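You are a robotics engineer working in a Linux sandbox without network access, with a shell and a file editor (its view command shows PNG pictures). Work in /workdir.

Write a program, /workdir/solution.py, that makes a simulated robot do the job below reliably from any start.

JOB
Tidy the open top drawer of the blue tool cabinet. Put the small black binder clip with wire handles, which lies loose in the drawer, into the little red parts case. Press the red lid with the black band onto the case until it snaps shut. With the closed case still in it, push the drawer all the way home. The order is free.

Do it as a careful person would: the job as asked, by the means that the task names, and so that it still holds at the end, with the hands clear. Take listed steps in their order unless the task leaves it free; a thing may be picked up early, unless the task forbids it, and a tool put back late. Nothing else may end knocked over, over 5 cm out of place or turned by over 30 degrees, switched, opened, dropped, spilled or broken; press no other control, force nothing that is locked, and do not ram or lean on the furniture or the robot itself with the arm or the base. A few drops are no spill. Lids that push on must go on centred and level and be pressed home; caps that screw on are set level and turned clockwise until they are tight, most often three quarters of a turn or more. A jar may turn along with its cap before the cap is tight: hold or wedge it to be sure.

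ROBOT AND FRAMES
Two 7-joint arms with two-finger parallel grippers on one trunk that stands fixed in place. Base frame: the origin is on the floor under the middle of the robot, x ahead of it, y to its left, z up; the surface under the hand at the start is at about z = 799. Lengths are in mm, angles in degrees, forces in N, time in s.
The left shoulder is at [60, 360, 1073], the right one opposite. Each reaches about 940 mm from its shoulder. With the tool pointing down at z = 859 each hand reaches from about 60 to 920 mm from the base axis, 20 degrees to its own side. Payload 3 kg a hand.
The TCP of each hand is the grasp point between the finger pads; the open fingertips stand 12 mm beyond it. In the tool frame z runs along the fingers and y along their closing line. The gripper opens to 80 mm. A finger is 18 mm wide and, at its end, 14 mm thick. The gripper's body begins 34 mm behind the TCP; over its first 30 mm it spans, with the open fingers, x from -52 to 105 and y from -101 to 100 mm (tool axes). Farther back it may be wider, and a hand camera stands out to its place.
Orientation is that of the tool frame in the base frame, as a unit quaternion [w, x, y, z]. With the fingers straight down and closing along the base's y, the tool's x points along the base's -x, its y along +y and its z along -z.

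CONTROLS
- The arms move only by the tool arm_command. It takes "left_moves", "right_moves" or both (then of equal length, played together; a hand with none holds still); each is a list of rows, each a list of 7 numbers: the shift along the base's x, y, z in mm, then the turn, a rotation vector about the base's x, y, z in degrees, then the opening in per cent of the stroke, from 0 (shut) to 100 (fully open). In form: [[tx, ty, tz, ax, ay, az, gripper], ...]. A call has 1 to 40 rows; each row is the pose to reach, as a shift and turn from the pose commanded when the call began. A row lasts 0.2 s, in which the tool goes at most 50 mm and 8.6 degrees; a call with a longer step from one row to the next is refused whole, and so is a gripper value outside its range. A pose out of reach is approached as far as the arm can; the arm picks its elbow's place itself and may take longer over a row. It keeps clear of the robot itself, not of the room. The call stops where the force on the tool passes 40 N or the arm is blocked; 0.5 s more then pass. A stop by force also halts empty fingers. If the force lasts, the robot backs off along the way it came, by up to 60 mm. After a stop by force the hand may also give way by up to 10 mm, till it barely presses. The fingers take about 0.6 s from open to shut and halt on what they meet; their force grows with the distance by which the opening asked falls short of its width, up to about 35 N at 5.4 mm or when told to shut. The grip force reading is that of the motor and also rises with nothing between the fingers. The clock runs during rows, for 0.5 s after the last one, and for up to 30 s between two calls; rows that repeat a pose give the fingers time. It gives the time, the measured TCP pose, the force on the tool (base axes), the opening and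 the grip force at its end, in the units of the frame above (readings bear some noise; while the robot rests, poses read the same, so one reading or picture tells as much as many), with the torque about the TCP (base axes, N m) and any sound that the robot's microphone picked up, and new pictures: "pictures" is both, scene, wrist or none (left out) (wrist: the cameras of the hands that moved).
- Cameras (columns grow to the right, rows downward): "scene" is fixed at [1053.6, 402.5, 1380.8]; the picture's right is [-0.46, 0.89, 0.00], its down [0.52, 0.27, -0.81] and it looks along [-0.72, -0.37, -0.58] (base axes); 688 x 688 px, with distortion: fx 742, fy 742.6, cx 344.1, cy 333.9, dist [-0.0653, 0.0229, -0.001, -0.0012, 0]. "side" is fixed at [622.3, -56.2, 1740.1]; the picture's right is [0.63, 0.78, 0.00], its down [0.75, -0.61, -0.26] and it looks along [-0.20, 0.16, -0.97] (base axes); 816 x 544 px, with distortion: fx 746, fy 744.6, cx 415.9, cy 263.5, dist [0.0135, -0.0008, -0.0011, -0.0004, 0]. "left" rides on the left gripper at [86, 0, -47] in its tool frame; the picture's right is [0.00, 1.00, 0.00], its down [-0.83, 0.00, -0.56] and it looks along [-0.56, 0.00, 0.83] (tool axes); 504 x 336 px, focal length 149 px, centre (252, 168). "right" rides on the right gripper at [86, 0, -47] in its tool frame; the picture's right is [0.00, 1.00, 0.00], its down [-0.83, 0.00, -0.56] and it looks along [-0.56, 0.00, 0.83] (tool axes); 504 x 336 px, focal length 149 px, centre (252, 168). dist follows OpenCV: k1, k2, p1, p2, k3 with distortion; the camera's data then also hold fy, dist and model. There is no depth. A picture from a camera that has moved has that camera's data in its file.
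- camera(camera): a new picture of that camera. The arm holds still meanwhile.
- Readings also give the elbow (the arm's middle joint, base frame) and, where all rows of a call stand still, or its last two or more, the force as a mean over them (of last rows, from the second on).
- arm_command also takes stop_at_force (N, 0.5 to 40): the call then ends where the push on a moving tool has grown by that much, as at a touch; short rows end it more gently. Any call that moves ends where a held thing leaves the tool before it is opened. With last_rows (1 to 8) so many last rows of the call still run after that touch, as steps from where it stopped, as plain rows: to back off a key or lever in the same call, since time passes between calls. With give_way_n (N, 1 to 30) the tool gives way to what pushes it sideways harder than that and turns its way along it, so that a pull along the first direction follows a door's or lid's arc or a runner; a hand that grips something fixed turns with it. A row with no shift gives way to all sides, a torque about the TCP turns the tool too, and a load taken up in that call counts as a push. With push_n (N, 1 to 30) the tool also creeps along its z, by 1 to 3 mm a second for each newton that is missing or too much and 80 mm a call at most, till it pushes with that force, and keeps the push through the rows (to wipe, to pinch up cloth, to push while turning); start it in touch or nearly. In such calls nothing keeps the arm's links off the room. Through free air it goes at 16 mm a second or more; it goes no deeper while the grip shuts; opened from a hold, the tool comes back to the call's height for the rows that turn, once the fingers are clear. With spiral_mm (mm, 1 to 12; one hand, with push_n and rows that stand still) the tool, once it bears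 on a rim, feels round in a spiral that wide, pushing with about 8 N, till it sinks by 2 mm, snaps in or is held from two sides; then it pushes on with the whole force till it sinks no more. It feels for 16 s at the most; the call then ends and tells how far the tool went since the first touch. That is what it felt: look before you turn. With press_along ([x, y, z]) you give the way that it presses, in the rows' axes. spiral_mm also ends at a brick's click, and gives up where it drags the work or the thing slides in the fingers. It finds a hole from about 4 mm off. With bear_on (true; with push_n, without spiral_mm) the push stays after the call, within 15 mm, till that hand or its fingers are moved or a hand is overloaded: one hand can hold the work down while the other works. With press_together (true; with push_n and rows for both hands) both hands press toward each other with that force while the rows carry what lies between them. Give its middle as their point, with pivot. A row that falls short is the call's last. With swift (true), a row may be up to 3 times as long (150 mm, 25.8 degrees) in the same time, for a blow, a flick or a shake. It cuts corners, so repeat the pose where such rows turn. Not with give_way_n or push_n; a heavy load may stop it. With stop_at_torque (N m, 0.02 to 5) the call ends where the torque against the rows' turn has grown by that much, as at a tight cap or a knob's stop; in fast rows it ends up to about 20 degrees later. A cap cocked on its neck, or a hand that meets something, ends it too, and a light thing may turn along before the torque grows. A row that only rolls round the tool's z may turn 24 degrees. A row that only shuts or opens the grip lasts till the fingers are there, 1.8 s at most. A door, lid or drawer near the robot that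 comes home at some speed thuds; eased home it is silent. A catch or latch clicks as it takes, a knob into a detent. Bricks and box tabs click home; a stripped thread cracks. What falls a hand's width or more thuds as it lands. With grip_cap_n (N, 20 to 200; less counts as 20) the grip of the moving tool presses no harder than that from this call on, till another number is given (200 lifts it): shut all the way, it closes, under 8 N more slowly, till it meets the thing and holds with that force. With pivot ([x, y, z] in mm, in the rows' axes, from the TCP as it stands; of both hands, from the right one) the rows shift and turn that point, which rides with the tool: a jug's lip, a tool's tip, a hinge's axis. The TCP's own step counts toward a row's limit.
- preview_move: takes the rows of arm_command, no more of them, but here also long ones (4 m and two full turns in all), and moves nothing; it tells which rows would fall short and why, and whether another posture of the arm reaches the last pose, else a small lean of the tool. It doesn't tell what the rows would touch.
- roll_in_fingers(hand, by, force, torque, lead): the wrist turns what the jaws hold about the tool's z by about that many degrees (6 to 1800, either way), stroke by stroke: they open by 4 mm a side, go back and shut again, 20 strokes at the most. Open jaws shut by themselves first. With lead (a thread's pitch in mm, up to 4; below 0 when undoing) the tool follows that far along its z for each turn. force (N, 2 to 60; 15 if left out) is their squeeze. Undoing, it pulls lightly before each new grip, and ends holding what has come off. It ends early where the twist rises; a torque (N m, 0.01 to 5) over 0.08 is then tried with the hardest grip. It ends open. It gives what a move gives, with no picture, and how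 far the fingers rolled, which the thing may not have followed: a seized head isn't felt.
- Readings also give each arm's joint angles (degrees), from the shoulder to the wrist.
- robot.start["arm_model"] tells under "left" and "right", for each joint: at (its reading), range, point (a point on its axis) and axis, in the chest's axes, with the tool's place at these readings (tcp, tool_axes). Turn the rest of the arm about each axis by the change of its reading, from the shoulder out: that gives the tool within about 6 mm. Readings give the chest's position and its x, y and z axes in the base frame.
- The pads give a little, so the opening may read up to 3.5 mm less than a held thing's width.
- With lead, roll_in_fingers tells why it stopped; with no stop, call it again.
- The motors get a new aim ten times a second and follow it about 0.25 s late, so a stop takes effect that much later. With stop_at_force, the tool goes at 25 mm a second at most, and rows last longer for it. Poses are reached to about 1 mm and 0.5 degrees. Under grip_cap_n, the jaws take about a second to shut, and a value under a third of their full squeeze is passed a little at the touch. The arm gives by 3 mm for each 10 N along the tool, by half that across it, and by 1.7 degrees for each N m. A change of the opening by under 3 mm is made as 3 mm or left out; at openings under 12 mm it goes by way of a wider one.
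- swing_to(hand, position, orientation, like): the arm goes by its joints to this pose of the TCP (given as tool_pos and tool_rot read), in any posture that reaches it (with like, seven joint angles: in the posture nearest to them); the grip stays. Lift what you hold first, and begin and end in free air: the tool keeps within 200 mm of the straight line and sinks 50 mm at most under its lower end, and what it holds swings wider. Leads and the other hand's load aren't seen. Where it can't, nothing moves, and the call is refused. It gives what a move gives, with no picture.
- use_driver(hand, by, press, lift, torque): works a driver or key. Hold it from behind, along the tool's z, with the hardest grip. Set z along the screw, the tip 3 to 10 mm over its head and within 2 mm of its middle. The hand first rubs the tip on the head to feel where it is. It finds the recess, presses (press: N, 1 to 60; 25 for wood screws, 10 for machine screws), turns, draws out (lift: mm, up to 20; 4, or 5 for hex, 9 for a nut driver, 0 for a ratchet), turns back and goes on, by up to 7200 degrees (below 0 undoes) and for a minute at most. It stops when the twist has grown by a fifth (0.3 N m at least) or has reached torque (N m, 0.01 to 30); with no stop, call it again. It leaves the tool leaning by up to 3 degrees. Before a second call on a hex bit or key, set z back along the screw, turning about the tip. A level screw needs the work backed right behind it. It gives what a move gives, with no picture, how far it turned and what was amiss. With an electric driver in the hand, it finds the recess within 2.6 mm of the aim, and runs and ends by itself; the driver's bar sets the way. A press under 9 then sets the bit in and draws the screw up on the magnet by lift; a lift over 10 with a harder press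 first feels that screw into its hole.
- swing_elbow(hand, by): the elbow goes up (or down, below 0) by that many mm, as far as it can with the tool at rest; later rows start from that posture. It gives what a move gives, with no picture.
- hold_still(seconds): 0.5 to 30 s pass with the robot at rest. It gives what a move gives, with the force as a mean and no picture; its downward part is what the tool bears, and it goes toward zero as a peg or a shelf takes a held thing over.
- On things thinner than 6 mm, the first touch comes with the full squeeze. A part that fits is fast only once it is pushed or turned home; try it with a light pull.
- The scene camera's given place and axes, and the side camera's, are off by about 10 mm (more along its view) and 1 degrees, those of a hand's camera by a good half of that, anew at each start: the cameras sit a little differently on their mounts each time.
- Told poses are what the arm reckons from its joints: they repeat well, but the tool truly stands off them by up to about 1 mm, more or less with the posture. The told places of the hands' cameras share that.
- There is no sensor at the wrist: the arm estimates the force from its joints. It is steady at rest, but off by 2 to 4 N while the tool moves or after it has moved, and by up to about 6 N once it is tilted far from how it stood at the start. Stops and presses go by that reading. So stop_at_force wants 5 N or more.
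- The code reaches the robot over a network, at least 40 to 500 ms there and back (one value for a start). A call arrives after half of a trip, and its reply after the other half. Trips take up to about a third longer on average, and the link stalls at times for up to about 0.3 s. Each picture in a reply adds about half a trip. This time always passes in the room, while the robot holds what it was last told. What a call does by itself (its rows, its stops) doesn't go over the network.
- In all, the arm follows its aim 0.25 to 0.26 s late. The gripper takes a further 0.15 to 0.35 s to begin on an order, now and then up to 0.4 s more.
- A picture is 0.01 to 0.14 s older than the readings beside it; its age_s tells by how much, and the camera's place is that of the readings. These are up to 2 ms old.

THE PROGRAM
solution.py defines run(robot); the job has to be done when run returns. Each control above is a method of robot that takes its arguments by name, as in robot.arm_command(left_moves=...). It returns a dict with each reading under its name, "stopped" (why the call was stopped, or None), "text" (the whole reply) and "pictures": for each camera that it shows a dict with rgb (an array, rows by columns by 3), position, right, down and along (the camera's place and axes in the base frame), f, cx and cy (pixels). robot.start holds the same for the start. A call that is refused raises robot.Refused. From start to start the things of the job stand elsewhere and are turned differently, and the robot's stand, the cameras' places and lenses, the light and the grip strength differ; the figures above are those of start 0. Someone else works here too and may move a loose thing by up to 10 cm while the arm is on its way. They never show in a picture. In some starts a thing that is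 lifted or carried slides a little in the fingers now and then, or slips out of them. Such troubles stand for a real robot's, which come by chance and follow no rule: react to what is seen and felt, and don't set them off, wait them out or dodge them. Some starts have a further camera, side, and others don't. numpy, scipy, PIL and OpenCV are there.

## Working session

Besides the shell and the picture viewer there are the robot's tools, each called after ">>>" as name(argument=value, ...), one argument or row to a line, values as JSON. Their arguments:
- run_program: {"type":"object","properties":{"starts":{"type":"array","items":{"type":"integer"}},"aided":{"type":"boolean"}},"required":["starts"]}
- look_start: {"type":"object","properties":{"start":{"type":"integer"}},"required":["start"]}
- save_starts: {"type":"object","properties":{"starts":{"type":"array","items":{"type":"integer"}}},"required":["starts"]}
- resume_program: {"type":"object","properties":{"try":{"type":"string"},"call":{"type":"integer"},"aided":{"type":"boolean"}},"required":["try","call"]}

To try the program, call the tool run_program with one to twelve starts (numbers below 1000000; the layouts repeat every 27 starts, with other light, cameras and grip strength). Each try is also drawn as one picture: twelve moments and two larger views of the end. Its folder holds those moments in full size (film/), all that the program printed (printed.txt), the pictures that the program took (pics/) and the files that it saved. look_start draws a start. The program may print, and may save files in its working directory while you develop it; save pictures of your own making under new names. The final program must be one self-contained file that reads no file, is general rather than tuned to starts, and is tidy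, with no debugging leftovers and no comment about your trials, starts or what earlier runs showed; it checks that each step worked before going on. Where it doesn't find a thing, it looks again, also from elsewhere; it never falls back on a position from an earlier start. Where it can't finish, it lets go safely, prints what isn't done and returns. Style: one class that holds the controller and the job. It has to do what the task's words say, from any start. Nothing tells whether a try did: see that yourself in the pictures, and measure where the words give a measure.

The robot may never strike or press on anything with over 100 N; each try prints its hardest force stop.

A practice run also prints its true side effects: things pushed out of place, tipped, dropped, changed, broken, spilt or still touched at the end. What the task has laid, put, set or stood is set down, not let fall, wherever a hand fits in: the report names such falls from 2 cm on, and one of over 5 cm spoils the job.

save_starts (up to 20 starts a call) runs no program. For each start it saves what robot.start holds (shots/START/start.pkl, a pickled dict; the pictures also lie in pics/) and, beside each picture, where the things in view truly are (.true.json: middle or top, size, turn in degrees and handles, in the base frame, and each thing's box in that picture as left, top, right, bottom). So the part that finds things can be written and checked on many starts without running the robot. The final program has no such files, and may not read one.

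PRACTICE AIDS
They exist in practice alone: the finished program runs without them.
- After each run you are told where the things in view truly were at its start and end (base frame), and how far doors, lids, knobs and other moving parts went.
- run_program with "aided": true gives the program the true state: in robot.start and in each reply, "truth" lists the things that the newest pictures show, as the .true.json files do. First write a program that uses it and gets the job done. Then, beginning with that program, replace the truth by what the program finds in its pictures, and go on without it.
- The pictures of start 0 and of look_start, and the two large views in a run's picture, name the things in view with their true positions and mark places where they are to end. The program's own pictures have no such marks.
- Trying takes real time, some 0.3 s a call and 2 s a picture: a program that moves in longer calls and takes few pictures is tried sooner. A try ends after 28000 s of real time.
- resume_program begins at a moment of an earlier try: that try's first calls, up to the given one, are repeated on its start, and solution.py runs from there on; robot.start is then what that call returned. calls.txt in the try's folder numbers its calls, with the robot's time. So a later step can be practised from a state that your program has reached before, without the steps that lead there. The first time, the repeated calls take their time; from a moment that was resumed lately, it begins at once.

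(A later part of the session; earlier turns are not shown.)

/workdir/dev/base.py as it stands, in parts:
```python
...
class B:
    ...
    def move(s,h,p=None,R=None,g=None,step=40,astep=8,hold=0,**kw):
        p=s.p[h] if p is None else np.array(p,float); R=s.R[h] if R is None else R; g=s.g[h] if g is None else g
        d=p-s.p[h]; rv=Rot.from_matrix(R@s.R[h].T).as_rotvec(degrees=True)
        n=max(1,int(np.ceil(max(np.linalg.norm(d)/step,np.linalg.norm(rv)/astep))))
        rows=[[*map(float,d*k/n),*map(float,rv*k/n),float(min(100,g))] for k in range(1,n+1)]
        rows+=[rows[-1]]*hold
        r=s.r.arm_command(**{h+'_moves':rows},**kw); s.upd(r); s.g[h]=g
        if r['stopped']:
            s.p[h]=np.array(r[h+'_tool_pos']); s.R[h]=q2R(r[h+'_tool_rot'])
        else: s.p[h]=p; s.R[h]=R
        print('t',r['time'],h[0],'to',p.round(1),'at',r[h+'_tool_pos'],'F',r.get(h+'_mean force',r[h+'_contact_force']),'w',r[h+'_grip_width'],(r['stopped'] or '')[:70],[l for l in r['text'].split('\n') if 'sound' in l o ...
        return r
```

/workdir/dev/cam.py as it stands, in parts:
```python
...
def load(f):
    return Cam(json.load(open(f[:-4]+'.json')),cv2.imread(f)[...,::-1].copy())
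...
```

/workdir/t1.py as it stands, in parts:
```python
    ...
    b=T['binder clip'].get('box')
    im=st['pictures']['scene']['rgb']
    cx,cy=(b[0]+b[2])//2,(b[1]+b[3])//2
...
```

>>> run_program(
  starts=[13],
  aided=true,
)

```text
start 13: the program ran to its end; ended at 180 s after 76 calls; force stops 0; side effects: none; picture: runs/007_start13/film.png
truly, at the start (base frame, mm): binder clip middle [542.0, 114.0, 807.0], turned -177.0 degrees; red fuse case middle [702.0, 125.0, 819.0], turned 5.0 degrees; top tool cabinet drawer middle [551.0, 0.0, 841.0], slid to 330.0 (shut 0.0, open 375.0); lab oven heat dial middle [749.0, -160.0, 1032.0], turned to -0.0 degrees (shut 0.0, open 270.0); lab oven door middle [766.0, -3.0, 1315.0], turned to 0.0 degrees (shut 0.0, open 110.0); fuse case lid middle [580.0, -150.0, 806.0], turned 90.0 degrees
truly, at the end (base frame, mm): binder clip middle [542.0, 114.0, 807.0], turned -177.0 degrees; red fuse case middle [702.0, 125.0, 819.0], turned 5.0 degrees; top tool cabinet drawer middle [551.0, 0.0, 841.0], slid to 330.0 (shut 0.0, open 375.0); fuse case lid middle [580.0, -150.0, 806.0], turned 90.0 degrees; lab oven heat dial middle [749.0, -160.0, 1032.0], turned to -0.0 degrees (shut 0.0, open 270.0); lab oven door middle [766.0, -3.0, 1315.0], turned to 0.0 degrees (shut 0.0, open 110.0)
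truly, parts that move: top tool cabinet drawer slides from 0 (shut) to 375 (open) mm: 330 at the start, 330 to 330 on the way, 330 at the end; lab oven heat dial turns from 0 (shut) to 270 (open) degrees: -0 at the start, -0 to -0 on the way, -0 at the end; lab oven door turns from 0 (shut) to 110 (open) degrees: 0 at the start, 0 to 0 on the way, 0 at the end
.1, 28.4, 1071.3] F [-0.5, -0.2, -0.6] w 80.1  
t 119.7 r to [ 436.3  -88.3 1098. ] at [436.1, -88.4, 1098.3] F [-0.3, 0.3, -0.2] w 80.1  
t 121.2 r to [ 516.7  -98.5 1094.2] at [517.0, -98.7, 1094.6] F [-0.6, 0.2, -0.2] w 80.1  
t 123.8 r to [ 455.3  -71.4 1069.6] at [455.0, -71.3, 1069.4] F [-0.8, 0.4, 1.0] w 80.1  
t 127.1 r to [ 393.9  -44.2 1044.9] at [393.6, -44.3, 1044.6] F [-0.8, 0.0, 0.1] w 80.1  
t 129.4 r to [ 457.6    4.1 1064.4] at [457.6, 3.3, 1065.0] F [-0.3, 0.0, 0.1] w 80.1  
t 131.5 r to [ 521.3   52.5 1083.8] at [521.1, 51.8, 1084.0] F [-1.4, -0.3, -0.2] w 80.1  
t 134.3 r to [ 5.5370e+02 -8.0000e-01  1.0507e+03] at [553.4, -1.8, 1050.7] F [-0.1, 0.9, 1.1] w 80.1  
t 137.1 r to [ 532.9   52.6 1054.1] at [533.1, 52.6, 1054.1] F [-0.9, 0.3, 0.1] w 80.1  
t 140.6 r to [ 512.   106.1 1057.5] at [511.7, 106.7, 1057.7] F [-0.2, 0.0, 1.7] w 80.1  
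t 142.5 r to [ 481.1  -90.6 1065.6] at [481.2, -90.8, 1064.8] F [-0.6, 1.0, 1.4] w 80.1  
t 144.5 r to [ 450.2 -287.3 1073.8] at [449.9, -286.7, 1073.9] F [-0.1, -0.3, 2.2] w 80.1  
t 146.5 r to [ 442.9 -142.6 1084.8] at [442.6, -141.9, 1084.6] F [-1.0, -0.3, 0.2] w 80.1  
t 148.4 r to [ 435.6    2.2 1095.9] at [435.9, 1.6, 1095.6] F [0.8, -0.2, 0.4] w 80.1  
t 150.6 r to [ 516.5   20.1 1074.9] at [516.7, 19.6, 1074.5] F [-1.3, 0.0, 0.8] w 80.1  
t 152.8 r to [ 501.2   77.3 1071.5] at [501.5, 78.0, 1071.2] F [-1.0, -0.1, 1.4] w 80.1  
t 155.0 r to [ 486.   134.5 1068. ] at [485.7, 134.9, 1067.1] F [0.1, -0.2, -0.3] w 80.1  
t 157.2 r to [ 470.7  191.6 1064.6] at [470.9, 191.7, 1064.3] F [0.2, -0.5, 1.0] w 80.1  
t 158.9 r to [ 514.7  -21.4 1044.6] at [514.6, -21.1, 1043.7] F [-0.1, 0.2, 0.6] w 80.1  
t 161.1 r to [ 434.6 -299.5 1048.4] at [434.5, -299.6, 1047.9] F [-2.3, 0.6, -0.2] w 80.1  
t 162.9 r to [ 525.1 -115.2 1055.4] at [525.1, -114.9, 1055.6] F [0.0, -1.1, 0.5] w 80.1  
t 165.6 r to [ 492.8  -50.5 1059.4] at [492.9, -50.7, 1058.5] F [-0.5, -0.5, -0.2] w 80.1  
t 168.8 r to [ 460.4   14.1 1063.4] at [460.3, 14.0, 1062.9] F [-0.9, -1.1, -0.3] w 80.1  
t 171.1 r to [ 470.8   10.1 1074.4] at [470.0, 10.5, 1073.4] F [-1.1, 0.6, 1.3] w 80.1  
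t 173.5 r to [ 481.2    6.1 1085.4] at [481.2, 6.5, 1084.4] F [-1.0, 0.6, 0.8] w 80.1  
t 175.5 r to [ 511.8 -100.9 1050.1] at [511.7, -100.4, 1049.6] F [-1.0, 0.3, 1.0] w 80.1  
t 177.2 r to [ 393.5 -281.4 1067.8] at [393.9, -281.0, 1067.0] F [-0.4, 0.8, 0.4] w 80.1  
t 180.3 r to [ 490.1  183.1 1043.1] at [490.7, 183.6, 1042.5] F [-1.1, 0.3, -0.1] w 80.1
```

```bash
cd /workdir; cat > t6.py <<'E'
import pickle,numpy as np
from scipy.spatial.transform import Rotation as Rot
np.set_printoptions(linewidth=200,suppress=True,precision=1)
M,ch,log=pickle.load(open('runs/007_start13/ik.pkl','rb'))
def fk(h,q):
    m=M[h]; P=np.array(m['point'])+ch; A=np.array(m['axis']); R=np.eye(3); t=np.zeros(3); ps=[];As=[]
    for i in range(7):
        ps.append(R@P[i]+t); As.append(R@A[i]); r=Rot.from_rotvec(A[i]*np.radians(q[i]-m['at'][i])).as_matrix()
        t=R@(P[i]-r@P[i])+t; R=R@r
    return R@(np.array(m['tcp'])+ch)+t,R@np.array(m['tool_axes']).T,np.array(ps),np.array(As)
def track(h,q,pa,Ra,pb,Rb,W=np.ones(7)):
    q=np.array(q,float); rv=Rot.from_matrix(Rb@Ra.T).as_rotvec()
    for s in list(np.linspace(0,1,30))+[1,1]:
        p,R,ps,As=fk(h,q); e=np.r_[(pa+(pb-pa)*s-p)/1000,Rot.from_matrix(Rot.from_rotvec(rv*s).as_matrix()@Ra@R.T).as_rotvec()]
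        J=np.r_[np.cross(As,(p-ps)/1000).T,As.T]
        q+=np.degrees(W*(J.T@np.linalg.solve((J*W)@J.T+1e-5*np.eye(6),e)))
    return q
if __name__=='__main__':
  for h,q0,pa,Ra,pb,Rb,q1,el,st,tp,tr in log[::2]:
    q=track(h,q0,pa,Ra,pb,Rb); a=fk(h,q); b=fk(h,q1)
    print(h[0],np.array(q1),'d',q-q1,'elb %.0f wrist %.0f fk %.1f short %.1f'%(np.linalg.norm(a[2][3]-b[2][3]),np.linalg.norm(a[2][4]-b[2][4]),np.linalg.norm(b[0]-tp),np.linalg.norm(pb-tp)),(st or '')[:60])
E
python3 t6.py
```

```text
l [ -4.6 -20.8  17.1 144.8   2.2  55.   83.6] d [ 0.2 -0.1 -0.   0.1 -0.2 -0.2  0.3] elb 1 wrist 1 fk 0.6 short 0.6 
l [ 29.8 -29.1 -12.1 154.2   6.7  38.7 -37.1] d [ 0.2 -0.  -0.3  0.  -0.5  0.   0.2] elb 1 wrist 1 fk 0.3 short 0.9 
l [ 25.3   1.5  13.8 120.6   1.5  52.9 -18.5] d [ 0.2 -0.1 -0.3  0.2  0.2 -0.3 -0.1] elb 1 wrist 1 fk 0.2 short 0.8 
l [  26.4   20.6   26.8   94.4   -4.1   71.5 -128.3] d [ 0.4 -0.1 -0.5  0.1  0.3  0.  -0.2] elb 1 wrist 0 fk 0.8 short 0.7 
l [39.9 24.2  4.9 84.3  3.3 87.3 18. ] d [-2.  -0.1  2.5  0.3 -1.  -0.3  0.5] elb 4 wrist 1 fk 0.3 short 0.3 
l [ 33.3  26.8   5.4  80.8   4.5 100.1  14.1] d [ 0.6 -0.2 -1.   0.2  0.2 -0.2 -0.3] elb 1 wrist 1 fk 0.9 short 0.8 
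l [  27.7   -8.4    7.   138.6  -33.1   31.1 -115.6] d [ 0.5 -0.  -0.5 -0.1  0.1  0.1  0. ] elb 0 wrist 1 fk 0.6 short 0.5 
l [43.2 24.3  7.  83.4  3.3 81.5 33.7] d [ 0.7 -0.2 -0.8  0.2  0.2 -0.3 -0.1] elb 2 wrist 1 fk 0.5 short 0.2 
l [ 12.2 -19.3  10.6 141.8 -21.9  51.9 -96.5] d [ 0.2 -0.  -0.1 -0.  -0.3  0.   0.3] elb 0 wrist 0 fk 0.5 short 0.7 
l [ 20.4  -8.1  13.9 127.8  -9.3  62.  -76.3] d [-0.1  0.1  0.2 -0.1 -0.3  0.1  0.1] elb 1 wrist 1 fk 0.6 short 0.6 
l [  3.3 -15.2  18.9 141.3  -3.3  45.4  46.4] d [-0.1  0.1  0.1 -0.3  0.   0.4 -0.3] elb 0 wrist 2 fk 0.7 short 0.6 
l [ 37.2  43.5  30.7  56.1 -11.3 104.7  25.6] d [-0.1  0.3  0.4 -0.3 -0.4  0.2  0.1] elb 1 wrist 1 fk 0.2 short 0.4 
l [ 17.1   8.8  33.2 104.7  -7.4  86.9  -6.3] d [-0.4 -0.1  0.4 -0.   0.  -0.1  0.1] elb 0 wrist 1 fk 0.5 short 0.7 
l [  8.5 -12.4  29.4 124.8   3.   82.6 -11.6] d [-0.6 -0.   0.6 -0.   0.   0.  -0.2] elb 1 wrist 0 fk 0.7 short 1.1 
l [  9.3   0.1  31.2 112.9  -3.   90.4  -6.6] d [-0.7 -0.2  0.5  0.2  0.2 -0.1 -0.2] elb 1 wrist 1 fk 0.4 short 0.7 
l [  11.5    7.7   38.7  112.7  -28.7   52.4 -108.1] d [-0.4 -0.   0.4 -0.  -0.3 -0.   0.1] elb 0 wrist 1 fk 0.6 short 0.7 
l [  13.1   -5.7   23.6  127.2    7.3   62.2 -137.5] d [-1.6 -0.3  1.5  0.2  0.1 -0.2  0.2] elb 2 wrist 1 fk 0.2 short 0.7 
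l [  27.3   16.6   25.6   99.9  -12.    62.2 -126.2] d [ 0.4  0.1 -0.5 -0.2  0.1  0.2 -0.2] elb 1 wrist 1 fk 0.6 short 0.4 
l [32.6 14.   7.3 94.8 -3.7 91.8 -4.5] d [ 0.6  0.1 -0.8 -0.2  0.3  0.  -0.1] elb 1 wrist 1 fk 0.4 short 0.4 
l [ 28.5  -9.3  10.8 133.2  -7.2  57.5 105.2] d [ 0.5 -0.  -0.6 -0.   0.   0.2 -0.4] elb 1 wrist 1 fk 0.6 short 0.9 
r [ 10.9  -5.8  35.7 125.4   3.7  62.1  -5.5] d [-0.  -0.2 -0.1 -0.   0.   0.2 -0.2] elb 1 wrist 1 fk 0.7 short 1.0 
r [-13.4 -19.7  28.7 135.5  13.   63.1  73.8] d [ 2.   0.2 -1.9  0.2 -0.6 -0.2  0.4] elb 4 wrist 2 fk 0.3 short 0.4 
r [  4.6   3.7  40.2 113.8   2.6  69.3  36.3] d [-1.   0.1  1.1 -0.  -0.4  0.1  0.1] elb 1 wrist 1 fk 0.6 short 0.2 
r [ -2.   -2.   31.6 116.    0.4  70.7 -10.2] d [-0.3 -0.1  0.4  0.2 -0.1 -0.1 -0.1] elb 1 wrist 1 fk 0.3 short 0.5 
r [-28.4 -39.1  64.8 138.1  43.6  63.9 118.7] d [ 18.4  14.7 -14.6   1.8 -17.   -9.2  12.5] elb 94 wrist 19 fk 0.3 short 0.4 
r [-69.7 -18.8 107.6 110.9  13.2  53.5  29. ] d [-0.3  0.1  0.5 -0.1 -0.3 -0.1  0.6] elb 1 wrist 1 fk 0.8 short 0.8 
r [-87.8 -30.4 117.4  96.8  29.2  74.5  15.6] d [ 1.  -0.9 -1.6  0.   1.6  0.5 -1.2] elb 5 wrist 0 fk 0.5 short 0.2 
r [-51.  -14.6  75.2 121.5  26.4  73.6  39.9] d [-1.8 -1.6  1.2 -0.3  1.1  0.9 -0.7] elb 9 wrist 3 fk 0.8 short 0.8 
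r [-43.  -28.   58.8 128.4  35.6  83.5  33.6] d [ 0.9  0.8 -0.8  0.1 -0.5 -0.3  0.2] elb 5 wrist 2 fk 0.4 short 0.8 
r [-69.3 -37.   94.7 106.   38.   74.2  54.4] d [ 0.3 -0.6 -0.5 -0.   0.3  0.1 -0.2] elb 3 wrist 1 fk 0.7 short 0.7 
r [-84.  -26.8 123.8  96.7  26.8  66.8 -50.5] d [ 0.2  0.1 -0.3  0.1  0.2 -0.1 -0.2] elb 1 wrist 2 fk 0.3 short 1.0 
r [-92.2  -5.6 122.9 120.3  29.   55.9 -94.1] d [-2.2  0.4  2.4 -0.  -0.9  0.   0.4] elb 2 wrist 1 fk 1.3 short 1.0 
r [-105.6   13.9  132.3  136.8   -0.8   36.9  -31.5] d [-0.2  0.   0.2  0.2  0.2 -0.3 -0.4] elb 0 wrist 1 fk 0.3 short 0.3 
r [-62.4 -56.8  82.7 108.2  48.5  90.3 118.8] d [-34.7  50.4  57.3   3.8 -48.4 -19.3  33.9] elb 243 wrist 52 fk 0.7 short 0.5 
r [-87.9 -31.7 112.7  91.4  27.7 100.2  -5.7] d [ 0.1  0.3 -0.   0.1 -0.2 -0.1  0.4] elb 1 wrist 1 fk 0.4 short 1.1 
r [-31.5 -45.   41.1 149.5  24.3  73.5 -56.8] d [-0.2  0.   0.2 -0.3 -0.3  0.4  0.3] elb 1 wrist 2 fk 0.7 short 1.0 
```

```bash
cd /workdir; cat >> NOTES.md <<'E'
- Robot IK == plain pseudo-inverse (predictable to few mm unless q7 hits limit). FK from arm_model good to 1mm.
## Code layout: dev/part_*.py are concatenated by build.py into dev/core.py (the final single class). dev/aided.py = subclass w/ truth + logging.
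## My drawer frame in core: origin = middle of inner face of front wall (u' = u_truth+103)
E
cat > dev/part_0_head.py <<'E'
"""Put the binder clip into the parts case, snap the lid on and shut the drawer.

Lengths are in mm, angles in degrees. A hand pose is (x, y, z, yaw, pitch, roll) in the base
frame, with the fingers straight down at zero pitch and roll; a thing's place is (x, y, z, yaw)
of the middle of its foot. The drawer frame has its origin under the middle of the drawer's
inner front wall, u running toward the cabinet and v to the left.
"""
from itertools import islice, product
from types import SimpleNamespace

import cv2
import numpy as np
from scipy import ndimage
from scipy.cluster.hierarchy import fclusterdata
from scipy.optimize import least_squares
from scipy.spatial.transform import Rotation


class DrawerTidier:
    HANDS = ("left", "right")
    CAMERAS = ("left", "right", "scene", "side")

    # The furniture, as boxes (low corner, high corner). The cabinet's u counts from its face.
    FLOOR = 799.0
    HALF_WIDTH = 300.5
    DEPTH = 397.0
    DRAWER = {
        "floor": ((0, -303, 780), (400, 303, FLOOR)),
        "front wall": ((-4, -303, 780), (0, 303, 901)),
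        "back wall": ((DEPTH, -303, 780), (400, 303, 901)),
        "left wall": ((0, HALF_WIDTH, 780), (400, 303, 901)),
        "right wall": ((0, -303, 780), (400, -HALF_WIDTH, 901)),
        "panel": ((-19, -316, 783), (-4, 316, 931)),
        "handle": ((-53, -291, 905), (-19, 291, 928.5)),
    }
    CABINET = {
        "rail": ((0, -336, 935), (450, 336, 976)),
        "left side": ((0, 316, 0), (450, 336, 935)),
        "right side": ((0, -336, 0), (450, -316, 935)),
        "lower drawers": ((-34, -316, 0), (450, 316, 780)),
        "oven base": ((0, -250, 976), (500, 250, 1080)),
        "oven door": ((-10, -255, 1080), (500, 255, 1600)),
        "oven dial": ((-26, -184, 1008), (0, -136, 1056)),
        "oven handle": ((-74, -219, 1190), (-10, -191, 1440)),
    }

    # The loose things. The clip's wire handles point along its +y.
    SIZE = {"case": (90.0, 50.0, 40.0), "lid": (92.0, 52.0, 13.5), "clip": (32.0, 53.0, 17.0)}
    CLIP_BODY_Y = -18.0

    # The robot.
    TIP = 12.0
    FINGER_HALF_WIDTH = 9.0
    FINGER_THICKNESS = 14.0
    STROKE = 80.0
    MARGIN = 4.0
    TRAVEL_MARGIN = 8.0
    ARM_MARGIN = 8.0

    def __init__(self, robot):
        self.robot = robot
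        self.reading = robot.start
        self.sounds = []
        chest = np.array(robot.start["chest position"])
        self.arms = {}
        for hand in self.HANDS:
            model = {key: np.array(value, float) for key, value in robot.start["arm_model"][hand].items()}
            model["point"] += chest
            model["tcp"] += chest
            self.arms[hand] = SimpleNamespace(**model, pose=np.zeros(6), parked=False, load=None,
                                              opening=self.gap(hand))
            self.arms[hand].pose = self.measured(hand)
        self.mounts = {name: np.zeros(6) for name in self.CAMERAS}
        self.drawer = np.zeros(4)
        self.face = 0.0
        self.marks = np.zeros((0, 3))
        self.things = {}
        self.done = {"clip": False, "lid": False, "drawer": False}

    # ------------------------------------------------------------------ geometry

    @staticmethod
    def wrap(angle, period=360.0):
        return (angle + period / 2) % period - period / 2

    @staticmethod
    def turned(points, yaw):
        """Points turned about the vertical."""
        cos, sin = np.cos(np.radians(yaw)), np.sin(np.radians(yaw))
        x, y, z = np.moveaxis(np.asarray(points, float), -1, 0)
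        return np.stack(np.broadcast_arrays(cos * x - sin * y, sin * x + cos * y, z), -1)

    def from_frame(self, place, points):
        place = np.asarray(place, float)
        return self.turned(points, place[..., 3]) + place[..., :3]

    def into_frame(self, place, points):
        return self.turned(np.asarray(points, float) - place[:3], -place[3])

    @staticmethod
    def tool_axes(poses):
        angles = np.asarray(poses, float)[..., [3, 5, 4]]
        return Rotation.from_euler("ZXY", angles, degrees=True).as_matrix() * [-1, 1, -1]

    @staticmethod
    def raised(pose, height):
        return pose + [0, 0, height, 0, 0, 0]

    def outline(self, name):
        length, width, height = self.SIZE[name]
        return (-length / 2, -width / 2, 0), (length / 2, width / 2, height)

    def furniture(self):
        """The drawer's and the cabinet's boxes as name: (frame, low corner, high corner)."""
        cabinet = np.r_[self.from_frame(self.drawer, (self.face, 0, 0)), self.drawer[3]]
        boxes = {name: (self.drawer, *box) for name, box in self.DRAWER.items()}
        return boxes | {name: (cabinet, *box) for name, box in self.CABINET.items()}

    def obstacles(self):
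        return self.furniture() | {name: (place, *self.outline(name)) for name, place in self.things.items()}

    def distance(self, points, box):
        """Signed distance of points from a box."""
        frame, low, high = box
        local = self.into_frame(frame, points)
        beyond = np.maximum(low - local, local - high)
        return np.linalg.norm(np.maximum(beyond, 0), axis=-1) + np.minimum(beyond.max(-1), 0)

E
cat > dev/part_1_robot.py <<'E'
    # ------------------------------------------------------------------ the robot's shape

    def finger_balls(self, opening, side):
        """Balls (x, y, z, radius) in the tool frame that outline one finger."""
        levels = ((10, 14), (2, 14), (-6, 16), (-14, 21), (-22, 25), (-32, 28))
        return np.array([(x, side * (opening / 2 + y), z, 2)
                         for z, thickness in levels for x in (-7, 7) for y in (2, thickness - 2)])

    @staticmethod
    def hand_parts():
        """Balls in the tool frame that outline the palm, its block, the camera and the flange."""
        across, upward = np.linspace(-97, 96, 14), np.linspace(-41, -120, 7)
        palm = [(x * (1 + (-41 - z) / 120), y, z, 6) for x in (-14, 14) for y in across for z in upward
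                if y in across[[0, -1]] or z in upward[[0, 3, -1]]]
        block = [(-48, y, z, 5) for y in (-14, 0, 14) for z in (-48, -63, -78)]
        camera = [(x, y, z, 5) for y in (-9, 9) for x, z in ((92, -48), (105, -57), (97, -71), (83, -62))]
        stalk = [(x, 0, z, 8) for x, z in ((72, -70), (58, -78), (44, -86))]
        flange = [(0, 0, z, r) for z, r in ((-100, 36), (-130, 46), (-165, 47), (-200, 49), (-230, 49))]
        return [np.array(part, float) for part in (palm, block, camera + stalk, flange)]

    def chain(self, hand, joints):
        """Joint points, joint axes, TCP and tool axes at these joint angles."""
        arm = self.arms[hand]
        steps = Rotation.from_rotvec(arm.axis * (joints - arm.at)[:, None], degrees=True).as_matrix()
        turn, shift = np.eye(3), np.zeros(3)
        points, axes = np.empty((7, 3)), np.empty((7, 3))
        for i, step in enumerate(steps):
            points[i], axes[i] = turn @ arm.point[i] + shift, turn @ arm.axis[i]
            turn = turn @ step
            shift = points[i] - turn @ arm.point[i]
        return points, axes, turn @ arm.tcp + shift, turn @ arm.tool_axes.T

    def arm_balls(self, hand, joints):
        """Balls in the base frame that outline the arm from the shoulder to the wrist."""
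        points, axes, tcp, tool = self.chain(hand, joints)
        shoulder, upper, elbow, wrist = points[1:5]
        back, aside = axes[4] * np.sign(axes[4] @ (elbow - wrist)), -axes[5]
        head = tcp - 207 * tool[:, 2]
        balls = [(shoulder + share * (upper - shoulder), 68) for share in (0.25, 0.5, 0.75)]
        balls += [(elbow + out * axes[3], 62) for out in (-55, 0, 55)]
        balls += [(wrist + far * back + out * aside, radius) for far, out, radius in (
            (300, 0, 62), (250, 0, 62), (200, 20, 60), (150, 65, 38), (105, 85, 38), (60, 90, 42),
            (0, 85, 52), (0, 40, 52), (0, -5, 52))]
        balls += [((wrist + head) / 2 + 15 * aside, 52), (head + 25 * aside, 46)]
        return np.array([(*centre, radius) for centre, radius in balls])

    def follow(self, hand, joints, poses):
        """The joint angles that the arm passes along the poses; None if it cannot follow them."""
        low, high = self.arms[hand].range.T + [[8], [-8]]
        low[3] = 40
        low, high = np.minimum(low, joints - 1), np.maximum(high, joints + 1)
        track = []
        for pose, goal in zip(poses, self.tool_axes(poses)):
            points, axes, tcp, tool = self.chain(hand, joints)
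            error = np.r_[(pose[:3] - tcp) / 1000, np.cross(tool.T, goal.T).sum(0) / 2]
            jacobian = np.r_[np.cross(axes, (tcp - points) / 1000).T, axes.T]
            step = np.degrees(jacobian.T @ np.linalg.solve(jacobian @ jacobian.T + 1e-5 * np.eye(6), error))
            joints = joints + step
            if abs(step).max() > 16 or (joints < low).any() or (joints > high).any():
                return None
            track.append(joints)
        return track

    def room_around(self, balls, boxes):
        """For each set of balls, the least distance from the boxes."""
        room = np.full(balls.shape[:-2], 999.0)
        corners = np.array(list(product(*zip(balls.min((0, 1))[:3], balls.max((0, 1))[:3]))))
        for box in boxes:
            local = self.into_frame(box[0], corners)
            if (local.min(0) - box[2]).max() < 100 and (box[1] - local.max(0)).max() < 100:
                room = np.minimum(room, (self.distance(balls[..., :3], box) - balls[..., 3]).min(-1))
        return room

    def hand_room(self, poses, opening, touch=(), load=None, boxes=None):
        """Free room round the hand at each pose; fingers and load may meet the boxes named in touch."""
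        poses = np.atleast_2d(poses)
        boxes = boxes or self.obstacles()
        axes = self.tool_axes(poses)

        def placed(balls):
            centres = balls[:, :3] @ axes.transpose(0, 2, 1) + poses[:, None, :3]
            return np.dstack([centres, np.broadcast_to(balls[:, 3], centres.shape[:2])])

        tips = [self.finger_balls(opening, side) for side in (-1, 1)] + ([] if load is None else [load])
        others = [box for name, box in boxes.items() if name not in touch]
        return np.minimum(self.room_around(placed(np.vstack(self.hand_parts())), boxes.values()),
                          self.room_around(placed(np.vstack(tips)), others))

    def arm_room(self, hand, track, boxes=None):
        balls = np.array([self.arm_balls(hand, joints) for joints in track])
        return self.room_around(balls, (boxes or self.obstacles()).values())

    # ------------------------------------------------------------------ planning

    @staticmethod
    def between(stops, step=15.0, turn=5.0):
        """Poses from the first stop on through the others, at most a step and a turn apart."""
        poses = []
        for start, end in zip(stops, stops[1:]):
            change = end - start
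            count = np.ceil(max(np.linalg.norm(change[:3]) / step, np.linalg.norm(change[3:]) / turn, 1))
            poses += [start + change * i / count for i in range(1, int(count) + 1)]
        return np.array(poses)

    def detours(self, pose):
        """Ways out from a pose into the free air over the drawer, the shortest first."""
        u, v, z = self.into_frame(self.drawer, pose[:3])

        def inward(to_u, height, upright):
            spot = self.from_frame(self.drawer, (to_u, np.clip(v, -170, 170), max(z, height)))
            return np.r_[spot, pose[3], pose[4:] * (1 - upright)]

        middle = self.face / 2
        back = pose - np.r_[70 * self.tool_axes(pose)[:, 2], 0, 0, 0]
        return [[], [inward(middle, 885, 1)], [self.raised(pose, max(985 - z, 30))], [back],
                [back, inward(middle, 940, 1)], [inward(middle - 40, 1010, 1)], [inward(20, 1060, 0.5)],
                [np.r_[self.from_frame(self.drawer, (u - 90, v, max(z, 1010))), pose[3:]]]]

    def route(self, hand, goal, opening, load=None, onward=()):
        """Stops that bring the hand to the goal clear of everything, such that it can go onward."""
        start, joints = self.arms[hand].pose, self.joints(hand)
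        boxes = self.obstacles()
        direct = self.follow(hand, joints, self.between([start, goal, *onward]))
        if direct is not None and self.arm_room(hand, direct[-1:])[0] < 0:
            return None
        need = min(self.TRAVEL_MARGIN, self.hand_room([start, goal], opening, load=load).min() - 1)
        arm_need = min(self.ARM_MARGIN, self.arm_room(hand, [joints])[0] - 1)

        def clear(*stops):
            if len(stops) < 2:
                return True
            return self.hand_room(self.between(stops), opening, load=load, boxes=boxes).min() >= need

        if direct is not None and clear(start, goal) and self.arm_room(hand, direct).min() >= arm_need:
            return [goal]
        outs = [way for way in self.detours(start) if clear(start, *way)]
        ins = [way[::-1] for way in self.detours(goal) if clear(goal, *way)]
        routes = [[start, *out, *back, goal] for out, back in product(outs, ins)][1:]
        routes.sort(key=lambda stops: np.linalg.norm(np.diff(stops, axis=0)[:, :3], axis=1).sum())
        for stops in islice((stops for stops in routes if clear(*stops)), 2 if direct is None else 6):
            track = self.follow(hand, joints, self.between([*stops, *onward]))
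            if track is not None and self.arm_room(hand, track, boxes).min() >= arm_need:
                return stops[1:]
        return None

    def aimed(self, hand, pose):
        """The pose with the yaw that the wrist can reach, and a measure of how awkward it is."""
        reach = pose[:3] - 207 * self.tool_axes(pose)[:, 2] - self.arms[hand].point[1]
        bearing = np.degrees(np.arctan2(reach[1], reach[0]))
        twist = self.wrap(pose[3] - bearing + 45)
        stretch = np.linalg.norm(reach)
        awkward = max(abs(twist) - 120, 0) * 0.6 + max(stretch - 680, 300 - stretch, 0) * 0.25
        if abs(twist) > 168 or stretch > 800:
            awkward = np.inf
        return np.r_[pose[:3], bearing - 45 + twist, pose[4:]], awkward

    def plans(self, options, touch=(), hands=HANDS, load=None, rise=0.0, tries=30):
        """Feasible plans for the options, the best first.

        An option has a pose, an opening and a cost, and may have poses to go onward through. Its
        plan adds the hand, the hover pose that lies rise away from it and the route to there.
        """
        ranked = []
        for opening in {option.opening for option in options}:
            group = [option for option in options if option.opening == opening]
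            rooms = self.hand_room([option.pose for option in group], opening, touch, load)
            for option, room in zip(group, rooms):
                for hand in hands if room >= self.MARGIN else ():
                    pose, awkward = self.aimed(hand, option.pose)
                    arm = self.arms[hand]
                    cost = (option.cost + awkward + 2.0 * max(16 - room, 0) + 10 * arm.parked
                            + 0.02 * abs(pose[3] - arm.pose[3]))
                    if np.isfinite(cost):
                        ranked.append((cost, hand, pose, option))
        for cost, hand, pose, option in sorted(ranked, key=lambda entry: entry[0])[:tries]:
            onward = [pose + change for change in getattr(option, "onward", ())]
            for way in (np.array([0, 0, 1.0]), -self.tool_axes(pose)[:, 2]):
                hover = pose + np.r_[way * rise / way[2], 0, 0, 0]
                path = self.between([hover, pose, *onward], step=8)
                if self.hand_room(path, option.opening, touch, load).min() >= self.MARGIN - 0.5:
                    stops = self.route(hand, hover, option.opening, load, [pose, *onward])
                    if stops is not None:
                        yield SimpleNamespace(**vars(option) | dict(hand=hand, pose=pose, hover=hover, stops=stops))
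                    break

    def best(self, options, **how):
        return next(self.plans(options, **how), None)

    # ------------------------------------------------------------------ moving

    def joints(self, hand):
        return np.array(self.reading[hand + "_joint angles"], float)

    def gap(self, hand):
        return self.reading[hand + "_grip_width"]

    def measured(self, hand):
        w, x, y, z = self.reading[hand + "_tool_rot"]
        turn = Rotation.from_matrix(Rotation.from_quat([x, y, z, w]).as_matrix() * [-1, 1, -1])
        yaw, roll, pitch = turn.as_euler("ZXY", degrees=True)
        known = self.arms[hand].pose[3]
        return np.r_[self.reading[hand + "_tool_pos"], known + self.wrap(yaw - known), pitch, roll]

    def note(self, reading):
        self.reading = reading
        self.sounds += [line for line in reading["text"].splitlines() if line.startswith("heard")]

    def heard(self, sound):
        return any(sound in line for line in self.sounds)

    def slide(self, hand, goal, step=40.0, rest=0, **limits):
        """Move straight to the goal. Tells whether the move ran to its end."""
        arm = self.arms[hand]
        poses = self.between([arm.pose, goal], step, turn=7.0)
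        poses = np.vstack([poses] + [goal] * rest)
        for first in range(0, len(poses), 24):
            part = poses[first:first + 24]
            turns = Rotation.from_matrix(self.tool_axes(part) @ self.tool_axes(arm.pose).T)
            grip = np.full(len(part), np.clip(100 * arm.opening / self.STROKE, 0, 100))
            rows = np.c_[part[:, :3] - arm.pose[:3], turns.as_rotvec(degrees=True), grip]
            self.note(self.robot.arm_command(**{hand + "_moves": rows.tolist()}, **limits))
            arm.pose, arm.parked = part[-1], False
            if self.reading["stopped"]:
                arm.pose = self.measured(hand)
                return False
        return True

    def move(self, hand, goal, step=40.0, **limits):
        """Move straight through free air; anything in the way is a setback."""
        if not self.slide(hand, goal, step, **limits):
            raise RuntimeError(f"the {hand} hand was stopped: {self.reading['stopped']}")
        error = self.measured(hand) - goal
        if np.linalg.norm(error[:3]) > 6 or abs(error[3:]).max() > 3:
            self.arms[hand].pose = self.measured(hand)
            raise RuntimeError(f"the {hand} hand fell short of its goal")

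    def travel(self, hand, stops):
        """Pass through planned stops, slowly where there is little room."""
        arm = self.arms[hand]
        for goal in stops:
            if abs(goal - arm.pose).max() > 0.3:
                room = self.hand_room(self.between([arm.pose, goal]), arm.opening, load=arm.load).min()
                self.move(hand, goal, np.clip(room, 15, 20 if arm.load is not None else 40))

    def set_grip(self, hand, opening):
        arm = self.arms[hand]
        if arm.opening != opening:
            arm.opening = opening
            self.slide(hand, arm.pose, rest=2)

    def park(self, hand):
        """Take the hand out of the way, to its own side of the robot."""
        side = 1 if hand == "left" else -1
        if self.arms[hand].parked:
            return
        for x, y, z in ((270, 540, 1130), (200, 620, 1130), (330, 450, 1130)):
            goal = np.array([x, side * y, z, side * 30 - 20, 0, 0], float)
            stops = self.route(hand, goal, self.arms[hand].opening)
            if stops is not None:
                self.travel(hand, stops)
                self.arms[hand].parked = True
                return
        raise RuntimeError(f"no clear way to park the {hand} hand")

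    def approach(self, plan):
        """Bring the plan's hand to its hover pose, with the other hand out of the way."""
        self.park("right" if plan.hand == "left" else "left")
        if self.arms[plan.hand].load is None:
            self.arms[plan.hand].opening = plan.opening
        self.travel(plan.hand, plan.stops)

E
cat > dev/part_3_job.py <<'E'
    # ------------------------------------------------------------------ ways to take hold

    def tip_pose(self, point, yaw, pitch):
        """Pose whose pads flank the point, with the lowest corner of the fingertips at its height."""
        sin, cos = np.sin(np.radians(pitch)), np.cos(np.radians(pitch))
        back = self.turned((6 * sin, 0, self.TIP * cos + self.FINGER_HALF_WIDTH * abs(sin)), yaw)
        return np.r_[point + back, yaw, pitch, 0]

    @staticmethod
    def lean_cost(pitch):
        return 0.5 * pitch if pitch > 0 else -0.8 * pitch

    def grips(self, name, place):
        """Options for gripping a thing, with the width that the jaws should then read."""
        if name == "clip":
            spots = [((0, self.CLIP_BODY_Y, 3), 90 + skew, 32, 58, abs(skew)) for skew in (0, -15, 15)]
            pitches = (0, 10, 20, 30, -10, -20)
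        elif name == "lid":
            spots = [((0, 0, 3), 0, 52, opening, cost) for opening, cost in ((76, 0), (66, 10))]
            pitches = (0, 10, 20, -10)
        else:
            spots = [((x, 0, 22), 0, 50, 70, abs(x) / 3) for x in (0, -25, 25)]
            spots += [((x, 0, 27), 90, 3, 22, 15) for x in (-43.5, 43.5)]
            spots += [((x, y, 27), 0, 3, 20, 25) for x in (0, -22, 22) for y in (-23.5, 23.5)]
            pitches = (0, 15, 30, 42, -15, -25)
        return [SimpleNamespace(pose=self.tip_pose(self.from_frame(place, spot), place[3] + yaw + flip, pitch),
                                opening=opening, width=width, cost=cost + self.lean_cost(pitch))
                for (spot, yaw, width, opening, cost), flip, pitch in product(spots, (0, 180), pitches)]

    def load_balls(self, name, place, pose):
        """Balls in the tool frame that outline a thing at its place, held with this pose."""
        low, high = self.outline(name)
        points = np.array(list(product(*map(np.linspace, low, high, (5, 4, 2)))))
        return np.c_[(self.from_frame(place, points) - pose[:3]) @ self.tool_axes(pose), np.zeros(len(points))]

    def carried(self, pose, place, to):
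        """The pose that takes a thing, held with the given pose, from its place to another."""
        return np.r_[self.from_frame(to, self.into_frame(place, pose[:3])), pose[3] + to[3] - place[3], pose[4:]]

    def deliveries(self, name, grip, place, case):
        """Options for bringing the clip or the lid, held as in grip, to the mouth of the case."""
        rim = self.SIZE["case"][2]
        if name == "lid":
            poses = [(self.carried(grip.pose, place, case + [0, 0, rim, flip]), 0) for flip in (0, 180)]
        else:
            ahead = np.sign(self.into_frame(grip.pose[:4], place[:3])[0])
            spot = np.array([ahead * self.CLIP_BODY_Y, 0, rim + 2])
            poses = [(self.tip_pose(self.from_frame(case + [0, 0, 0, flip], spot), case[3] + flip,
                                    grip.pose[4] + nod), abs(nod))
                     for flip in (0, 180) for nod in (0, -12, 12)]
        return [SimpleNamespace(pose=pose, opening=grip.width + 12, cost=cost) for pose, cost in poses]

    def plan_delivery(self, name, grip, place):
        return self.best(self.deliveries(name, grip, place, self.things["case"]), touch=("case",),
                         hands=(grip.hand,), load=self.load_balls(name, place, grip.pose), rise=28)

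    def plan_grips(self, name):
        return self.plans(self.grips(name, self.things[name]), touch=(name, "floor"), rise=65)

    def plan_transfer(self, name):
        """A grip on the clip or the lid from which it can also be brought to the case."""
        place = self.things[name]
        for grip in islice(self.plan_grips(name), 10):
            if self.plan_delivery(name, grip, place):
                return grip
        return None

    # ------------------------------------------------------------------ handling

    def close_in(self, name, plan):
        """Come down over a thing in two stages, looking at it. Gives the pose for where it lies now."""
        planned = self.things[name]
        self.approach(plan)
        pose = plan.pose
        for share in (1.0, 0.45):
            self.travel(plan.hand, [pose + share * (plan.hover - plan.pose)])
            place = self.confirm(name, plan.hand)
            place[3] = planned[3] + self.wrap(place[3] - planned[3], 360 if name == "clip" else 180)
            pose = self.carried(plan.pose, planned, place)
            room = self.hand_room(pose, plan.opening, (name, "floor"))[0]
            if abs(place - planned).max() > 12 or room < self.MARGIN - 2:
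                self.travel(plan.hand, [plan.hover])
                raise RuntimeError(f"the {name} does not lie where it was expected")
        self.set_grip(plan.hand, plan.opening)
        return pose

    def pick_up(self, name, grip, lift):
        """Grip a thing and lift it. Gives the place that it was taken from."""
        hand = grip.hand
        way = grip.hover - grip.pose
        grip.pose = self.close_in(name, grip)
        self.move(hand, grip.pose, stop_at_force=8)
        self.set_grip(hand, 0)
        if not -4 < self.gap(hand) - grip.width < 3 or self.gap(hand) < 0.7:
            self.set_grip(hand, grip.opening)
            self.move(hand, grip.pose + way, 15)
            raise RuntimeError(f"the {name} was not gripped properly")
        place = self.things.pop(name)
        self.arms[hand].load = self.load_balls(name, place, grip.pose)
        self.move(hand, grip.pose + way * lift / way[2], 12)
        self.check_load(name, grip)
        return place

    def check_load(self, name, grip):
        if abs(self.gap(grip.hand) - grip.width) > 4 or self.gap(grip.hand) < 0.7:
            raise RuntimeError(f"the {name} has slipped out of the fingers")

    def let_go(self, hand, opening, way):
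        self.set_grip(hand, opening)
        self.arms[hand].load = None
        self.move(hand, self.arms[hand].pose + way, 15)

    def put_back(self, name, grip, place):
        """Set a held thing down where it was taken from."""
        option = SimpleNamespace(pose=grip.pose, opening=grip.width, cost=0)
        plan = self.best([option], touch=("floor",), hands=(grip.hand,), load=self.arms[grip.hand].load, rise=40)
        if plan is not None:
            self.approach(plan)
            self.slide(grip.hand, plan.pose, stop_at_force=6)
            self.let_go(grip.hand, grip.opening, plan.hover - plan.pose)
            self.things[name] = place

    def bring_to_case(self, name, grip, place):
        """Carry the held thing to just over the case, following the case if it is moved."""
        for _ in range(3):
            planned = self.things["case"]
            plan = self.plan_delivery(name, grip, place)
            if plan is None:
                break
            self.approach(plan)
            self.check_load(name, grip)
            case = self.confirm("case", grip.hand)
            case[3] = planned[3] + self.wrap(case[3] - planned[3], 180)
            if abs(case - planned).max() < 5:
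                plan.pose, plan.hover = (self.carried(pose, planned, case) for pose in (plan.pose, plan.hover))
                return plan
        raise RuntimeError(f"the case cannot be reached with the {name} in hand")

    def room_for(self, name, places):
        """For each of a thing's possible places, its distance from the walls and the other things."""
        low, high = self.outline(name)
        points = np.array(list(product(np.linspace(low[0], high[0], 5), np.linspace(low[1], high[1], 4), [6])))
        points = self.from_frame(np.asarray(places)[:, None], points)
        boxes = [box for key, box in self.obstacles().items() if key not in (name, "floor")]
        return self.room_around(np.dstack([points, np.zeros(points.shape[:2])]), boxes)

    def drag_out(self, name, attempt):
        """Draw the clip or the lid toward free floor with a fingertip on top of it."""
        place = self.things[name]
        u, v, _ = self.into_frame(self.drawer, place[:3])
        case_v = self.into_frame(self.drawer, self.things["case"][:3])[1]
        goal = self.from_frame(self.drawer, (self.face / 2, np.clip(case_v, -150, 150), 0))
        shifts = [self.turned((length, 0, 0), self.drawer[3] + bearing)
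                  for length in (50, 80, 110) for bearing in range(0, 360, 20)]
        now = min(self.room_for(name, [place])[0], 4)

        def merit(shift):
            rooms = self.room_for(name, [place + np.r_[share * shift, 0] for share in np.linspace(0.1, 1, 10)])
            to_u, to_v, _ = self.into_frame(self.drawer, place[:3] + shift)
            cramped = max(abs(to_u - self.face / 2) - 35, 0) + max(abs(to_v) - 180, 0) + max(35 - rooms[-1], 0)
            return (cramped + 0.25 * np.linalg.norm((place[:3] + shift - goal)[:2])
                    + 0.2 * np.linalg.norm(shift) + 20 * max(now - rooms.min(), 0))

        if name == "clip":
            spots = [((0, 14, 6), 0), ((0, -12, 11), 12), ((-10, -14, 12), 24), ((10, -14, 12), 24),
                     ((-12, -21, 16), 40), ((12, -21, 16), 40)]
        else:
            spots = [((0, 0, 13), 0), ((0, -16, 13), 10), ((0, 16, 13), 10), ((-30, 0, 11), 20), ((30, 0, 11), 20)]
        for shift in sorted(shifts, key=merit)[attempt % 2:6:2]:
            options = []
            for (spot, cost), yaw, pitch, (side, roll) in product(
                    spots, range(0, 360, 15), (0, 15, 30, 45, -15),
                    ((0, 0), (0, -12), (0, 12), (-1, 0), (1, 0), (-1, -5), (1, 5))):
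                if not side * roll or spot[2] > 10:
                    options.append(self.fingertip_option(
                        self.from_frame(place, spot), self.drawer[3] + yaw, pitch, roll, side, cost, shift))
            plan = self.best(options, touch=(name, "floor"), rise=65)
            if plan is not None:
                break
        else:
            raise RuntimeError(f"no fingertip reaches the {name}")
        pose = self.close_in(name, plan)
        self.move(plan.hand, self.raised(pose, 12), stop_at_force=8)
        if not self.slide(plan.hand, self.raised(pose, -4), 3, stop_at_force=5):
            end = self.arms[plan.hand].pose + np.r_[shift + [0, 0, -1], 0, 0, 0]
            self.slide(plan.hand, end, 6)
        self.move(plan.hand, self.raised(self.arms[plan.hand].pose, 25), 15)
        self.things[name] = place + np.r_[0.8 * shift, 0]
        self.find(name)

    def fingertip_option(self, point, yaw, pitch, roll, side, cost, shift):
        """Option with the shut fingertips, or one open finger's tip, on the point."""
        pose = np.r_[point, yaw, pitch, roll]
        reach = side * (self.STROKE + self.FINGER_THICKNESS) / 2
        edge = self.FINGER_THICKNESS * np.sign(-roll) * (0.5 if side else 1)
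        pose[:3] -= self.tool_axes(pose) @ (-self.FINGER_HALF_WIDTH * np.sign(pitch), reach + edge, self.TIP)
        return SimpleNamespace(pose=pose, opening=self.STROKE * abs(side), onward=[np.r_[shift, 0, 0, 0]],
                               cost=cost + 0.6 * self.lean_cost(pitch) + abs(roll) + 12 * abs(side))

    def shift_case(self):
        """Set the case down at the nearest place where the hand has room to put the lid on."""
        start = self.things["case"]
        places = np.array([start + np.r_[self.turned((du, dv, 0), self.drawer[3]), turn] for du, dv, turn in product(
            range(-165, 166, 15), range(-300, 301, 15), (0, -14, 14, -27, 27, -50, 50))])
        local = self.into_frame(self.drawer, places[:, :3])
        far, turn = np.linalg.norm(places[:, :2] - start[:2], axis=1), abs(places[:, 3] - start[3])
        cost = far + turn + 60 * (far > 46) + 40 * (turn > 30)
        inside = (abs(local[:, 0] - self.face / 2) < 100) & (abs(local[:, 1]) < 220) & (cost > 0)
        places = places[inside][np.argsort(cost[inside])]
        places = places[self.room_for("case", places) > 22]
        grips = list(islice(self.plan_grips("case"), 4))
        lid_hands = {grip.hand for grip in islice(self.plan_grips("lid"), 6)} or self.HANDS
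        tried = []
        for place in places if grips else ():
            if any(abs(place - other).max() < 25 for other in tried) or not self.suits_lid(place, lid_hands):
                continue
            tried.append(place)
            for grip in grips:
                if self.plan_set_down(grip, start, place):
                    start = self.pick_up("case", grip, 25)
                    plan = self.plan_set_down(grip, start, place) or self.plan_set_down(grip, start, start)
                    if plan is None:
                        raise RuntimeError("no way to set the case down")
                    self.approach(plan)
                    self.check_load("case", grip)
                    self.slide(grip.hand, plan.pose, stop_at_force=6)
                    self.let_go(grip.hand, grip.opening, (plan.hover - plan.pose) * 2)
                    self.things["case"] = place
                    self.find("case")
                    return
            if len(tried) > 10:
                break
        raise RuntimeError("no way to move the case to a place with more room")

    def suits_lid(self, case, hands):
        """Whether one of the hands would have ample room and reach over the case at this place."""
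        top = self.from_frame(case, (0, 0, self.SIZE["case"][2] + 3))
        poses = np.array([self.tip_pose(top, case[3] + flip, pitch) for flip in (0, 180) for pitch in (0, 10)])
        roomy = poses[self.hand_room(poses, 66, boxes=self.furniture()) > 13]
        return any(self.aimed(hand, pose)[1] < 12 for hand in hands for pose in roomy)

    def plan_set_down(self, grip, start, place):
        option = SimpleNamespace(pose=self.carried(grip.pose, start, place), opening=grip.opening, cost=0)
        standing = self.things.pop("case", None)
        plan = self.best([option], touch=("floor",), hands=(grip.hand,),
                         load=self.load_balls("case", start, grip.pose), rise=25)
        if standing is not None:
            self.things["case"] = standing
        return plan

    # ------------------------------------------------------------------ the job

    def prepare_case(self, attempt):
        """See to it that the lid can be taken and brought to the case. Gives that grip, if it can."""
        grip = self.plan_transfer("lid")
        if grip is None:
            if next(self.plan_grips("lid"), None) is None:
                self.drag_out("lid", attempt)
            else:
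                self.shift_case()
        return grip

    def stow_clip(self, attempt):
        if self.prepare_case(attempt) is None:
            return
        grip = self.plan_transfer("clip")
        if grip is None:
            self.drag_out("clip", attempt)
            return
        place = self.pick_up("clip", grip, 65)
        self.held = ("clip", grip, place)
        plan = self.bring_to_case("clip", grip, place)
        self.move(grip.hand, plan.hover, 15)
        self.slide(grip.hand, plan.pose, stop_at_force=6)
        if self.measured(grip.hand)[2] - plan.pose[2] > 5:
            self.move(grip.hand, plan.hover, 15)
            raise RuntimeError("the clip does not go into the case")
        self.let_go(grip.hand, plan.opening, (plan.hover - plan.pose) * 1.5)
        self.done["clip"] = self.clip_is_stowed()

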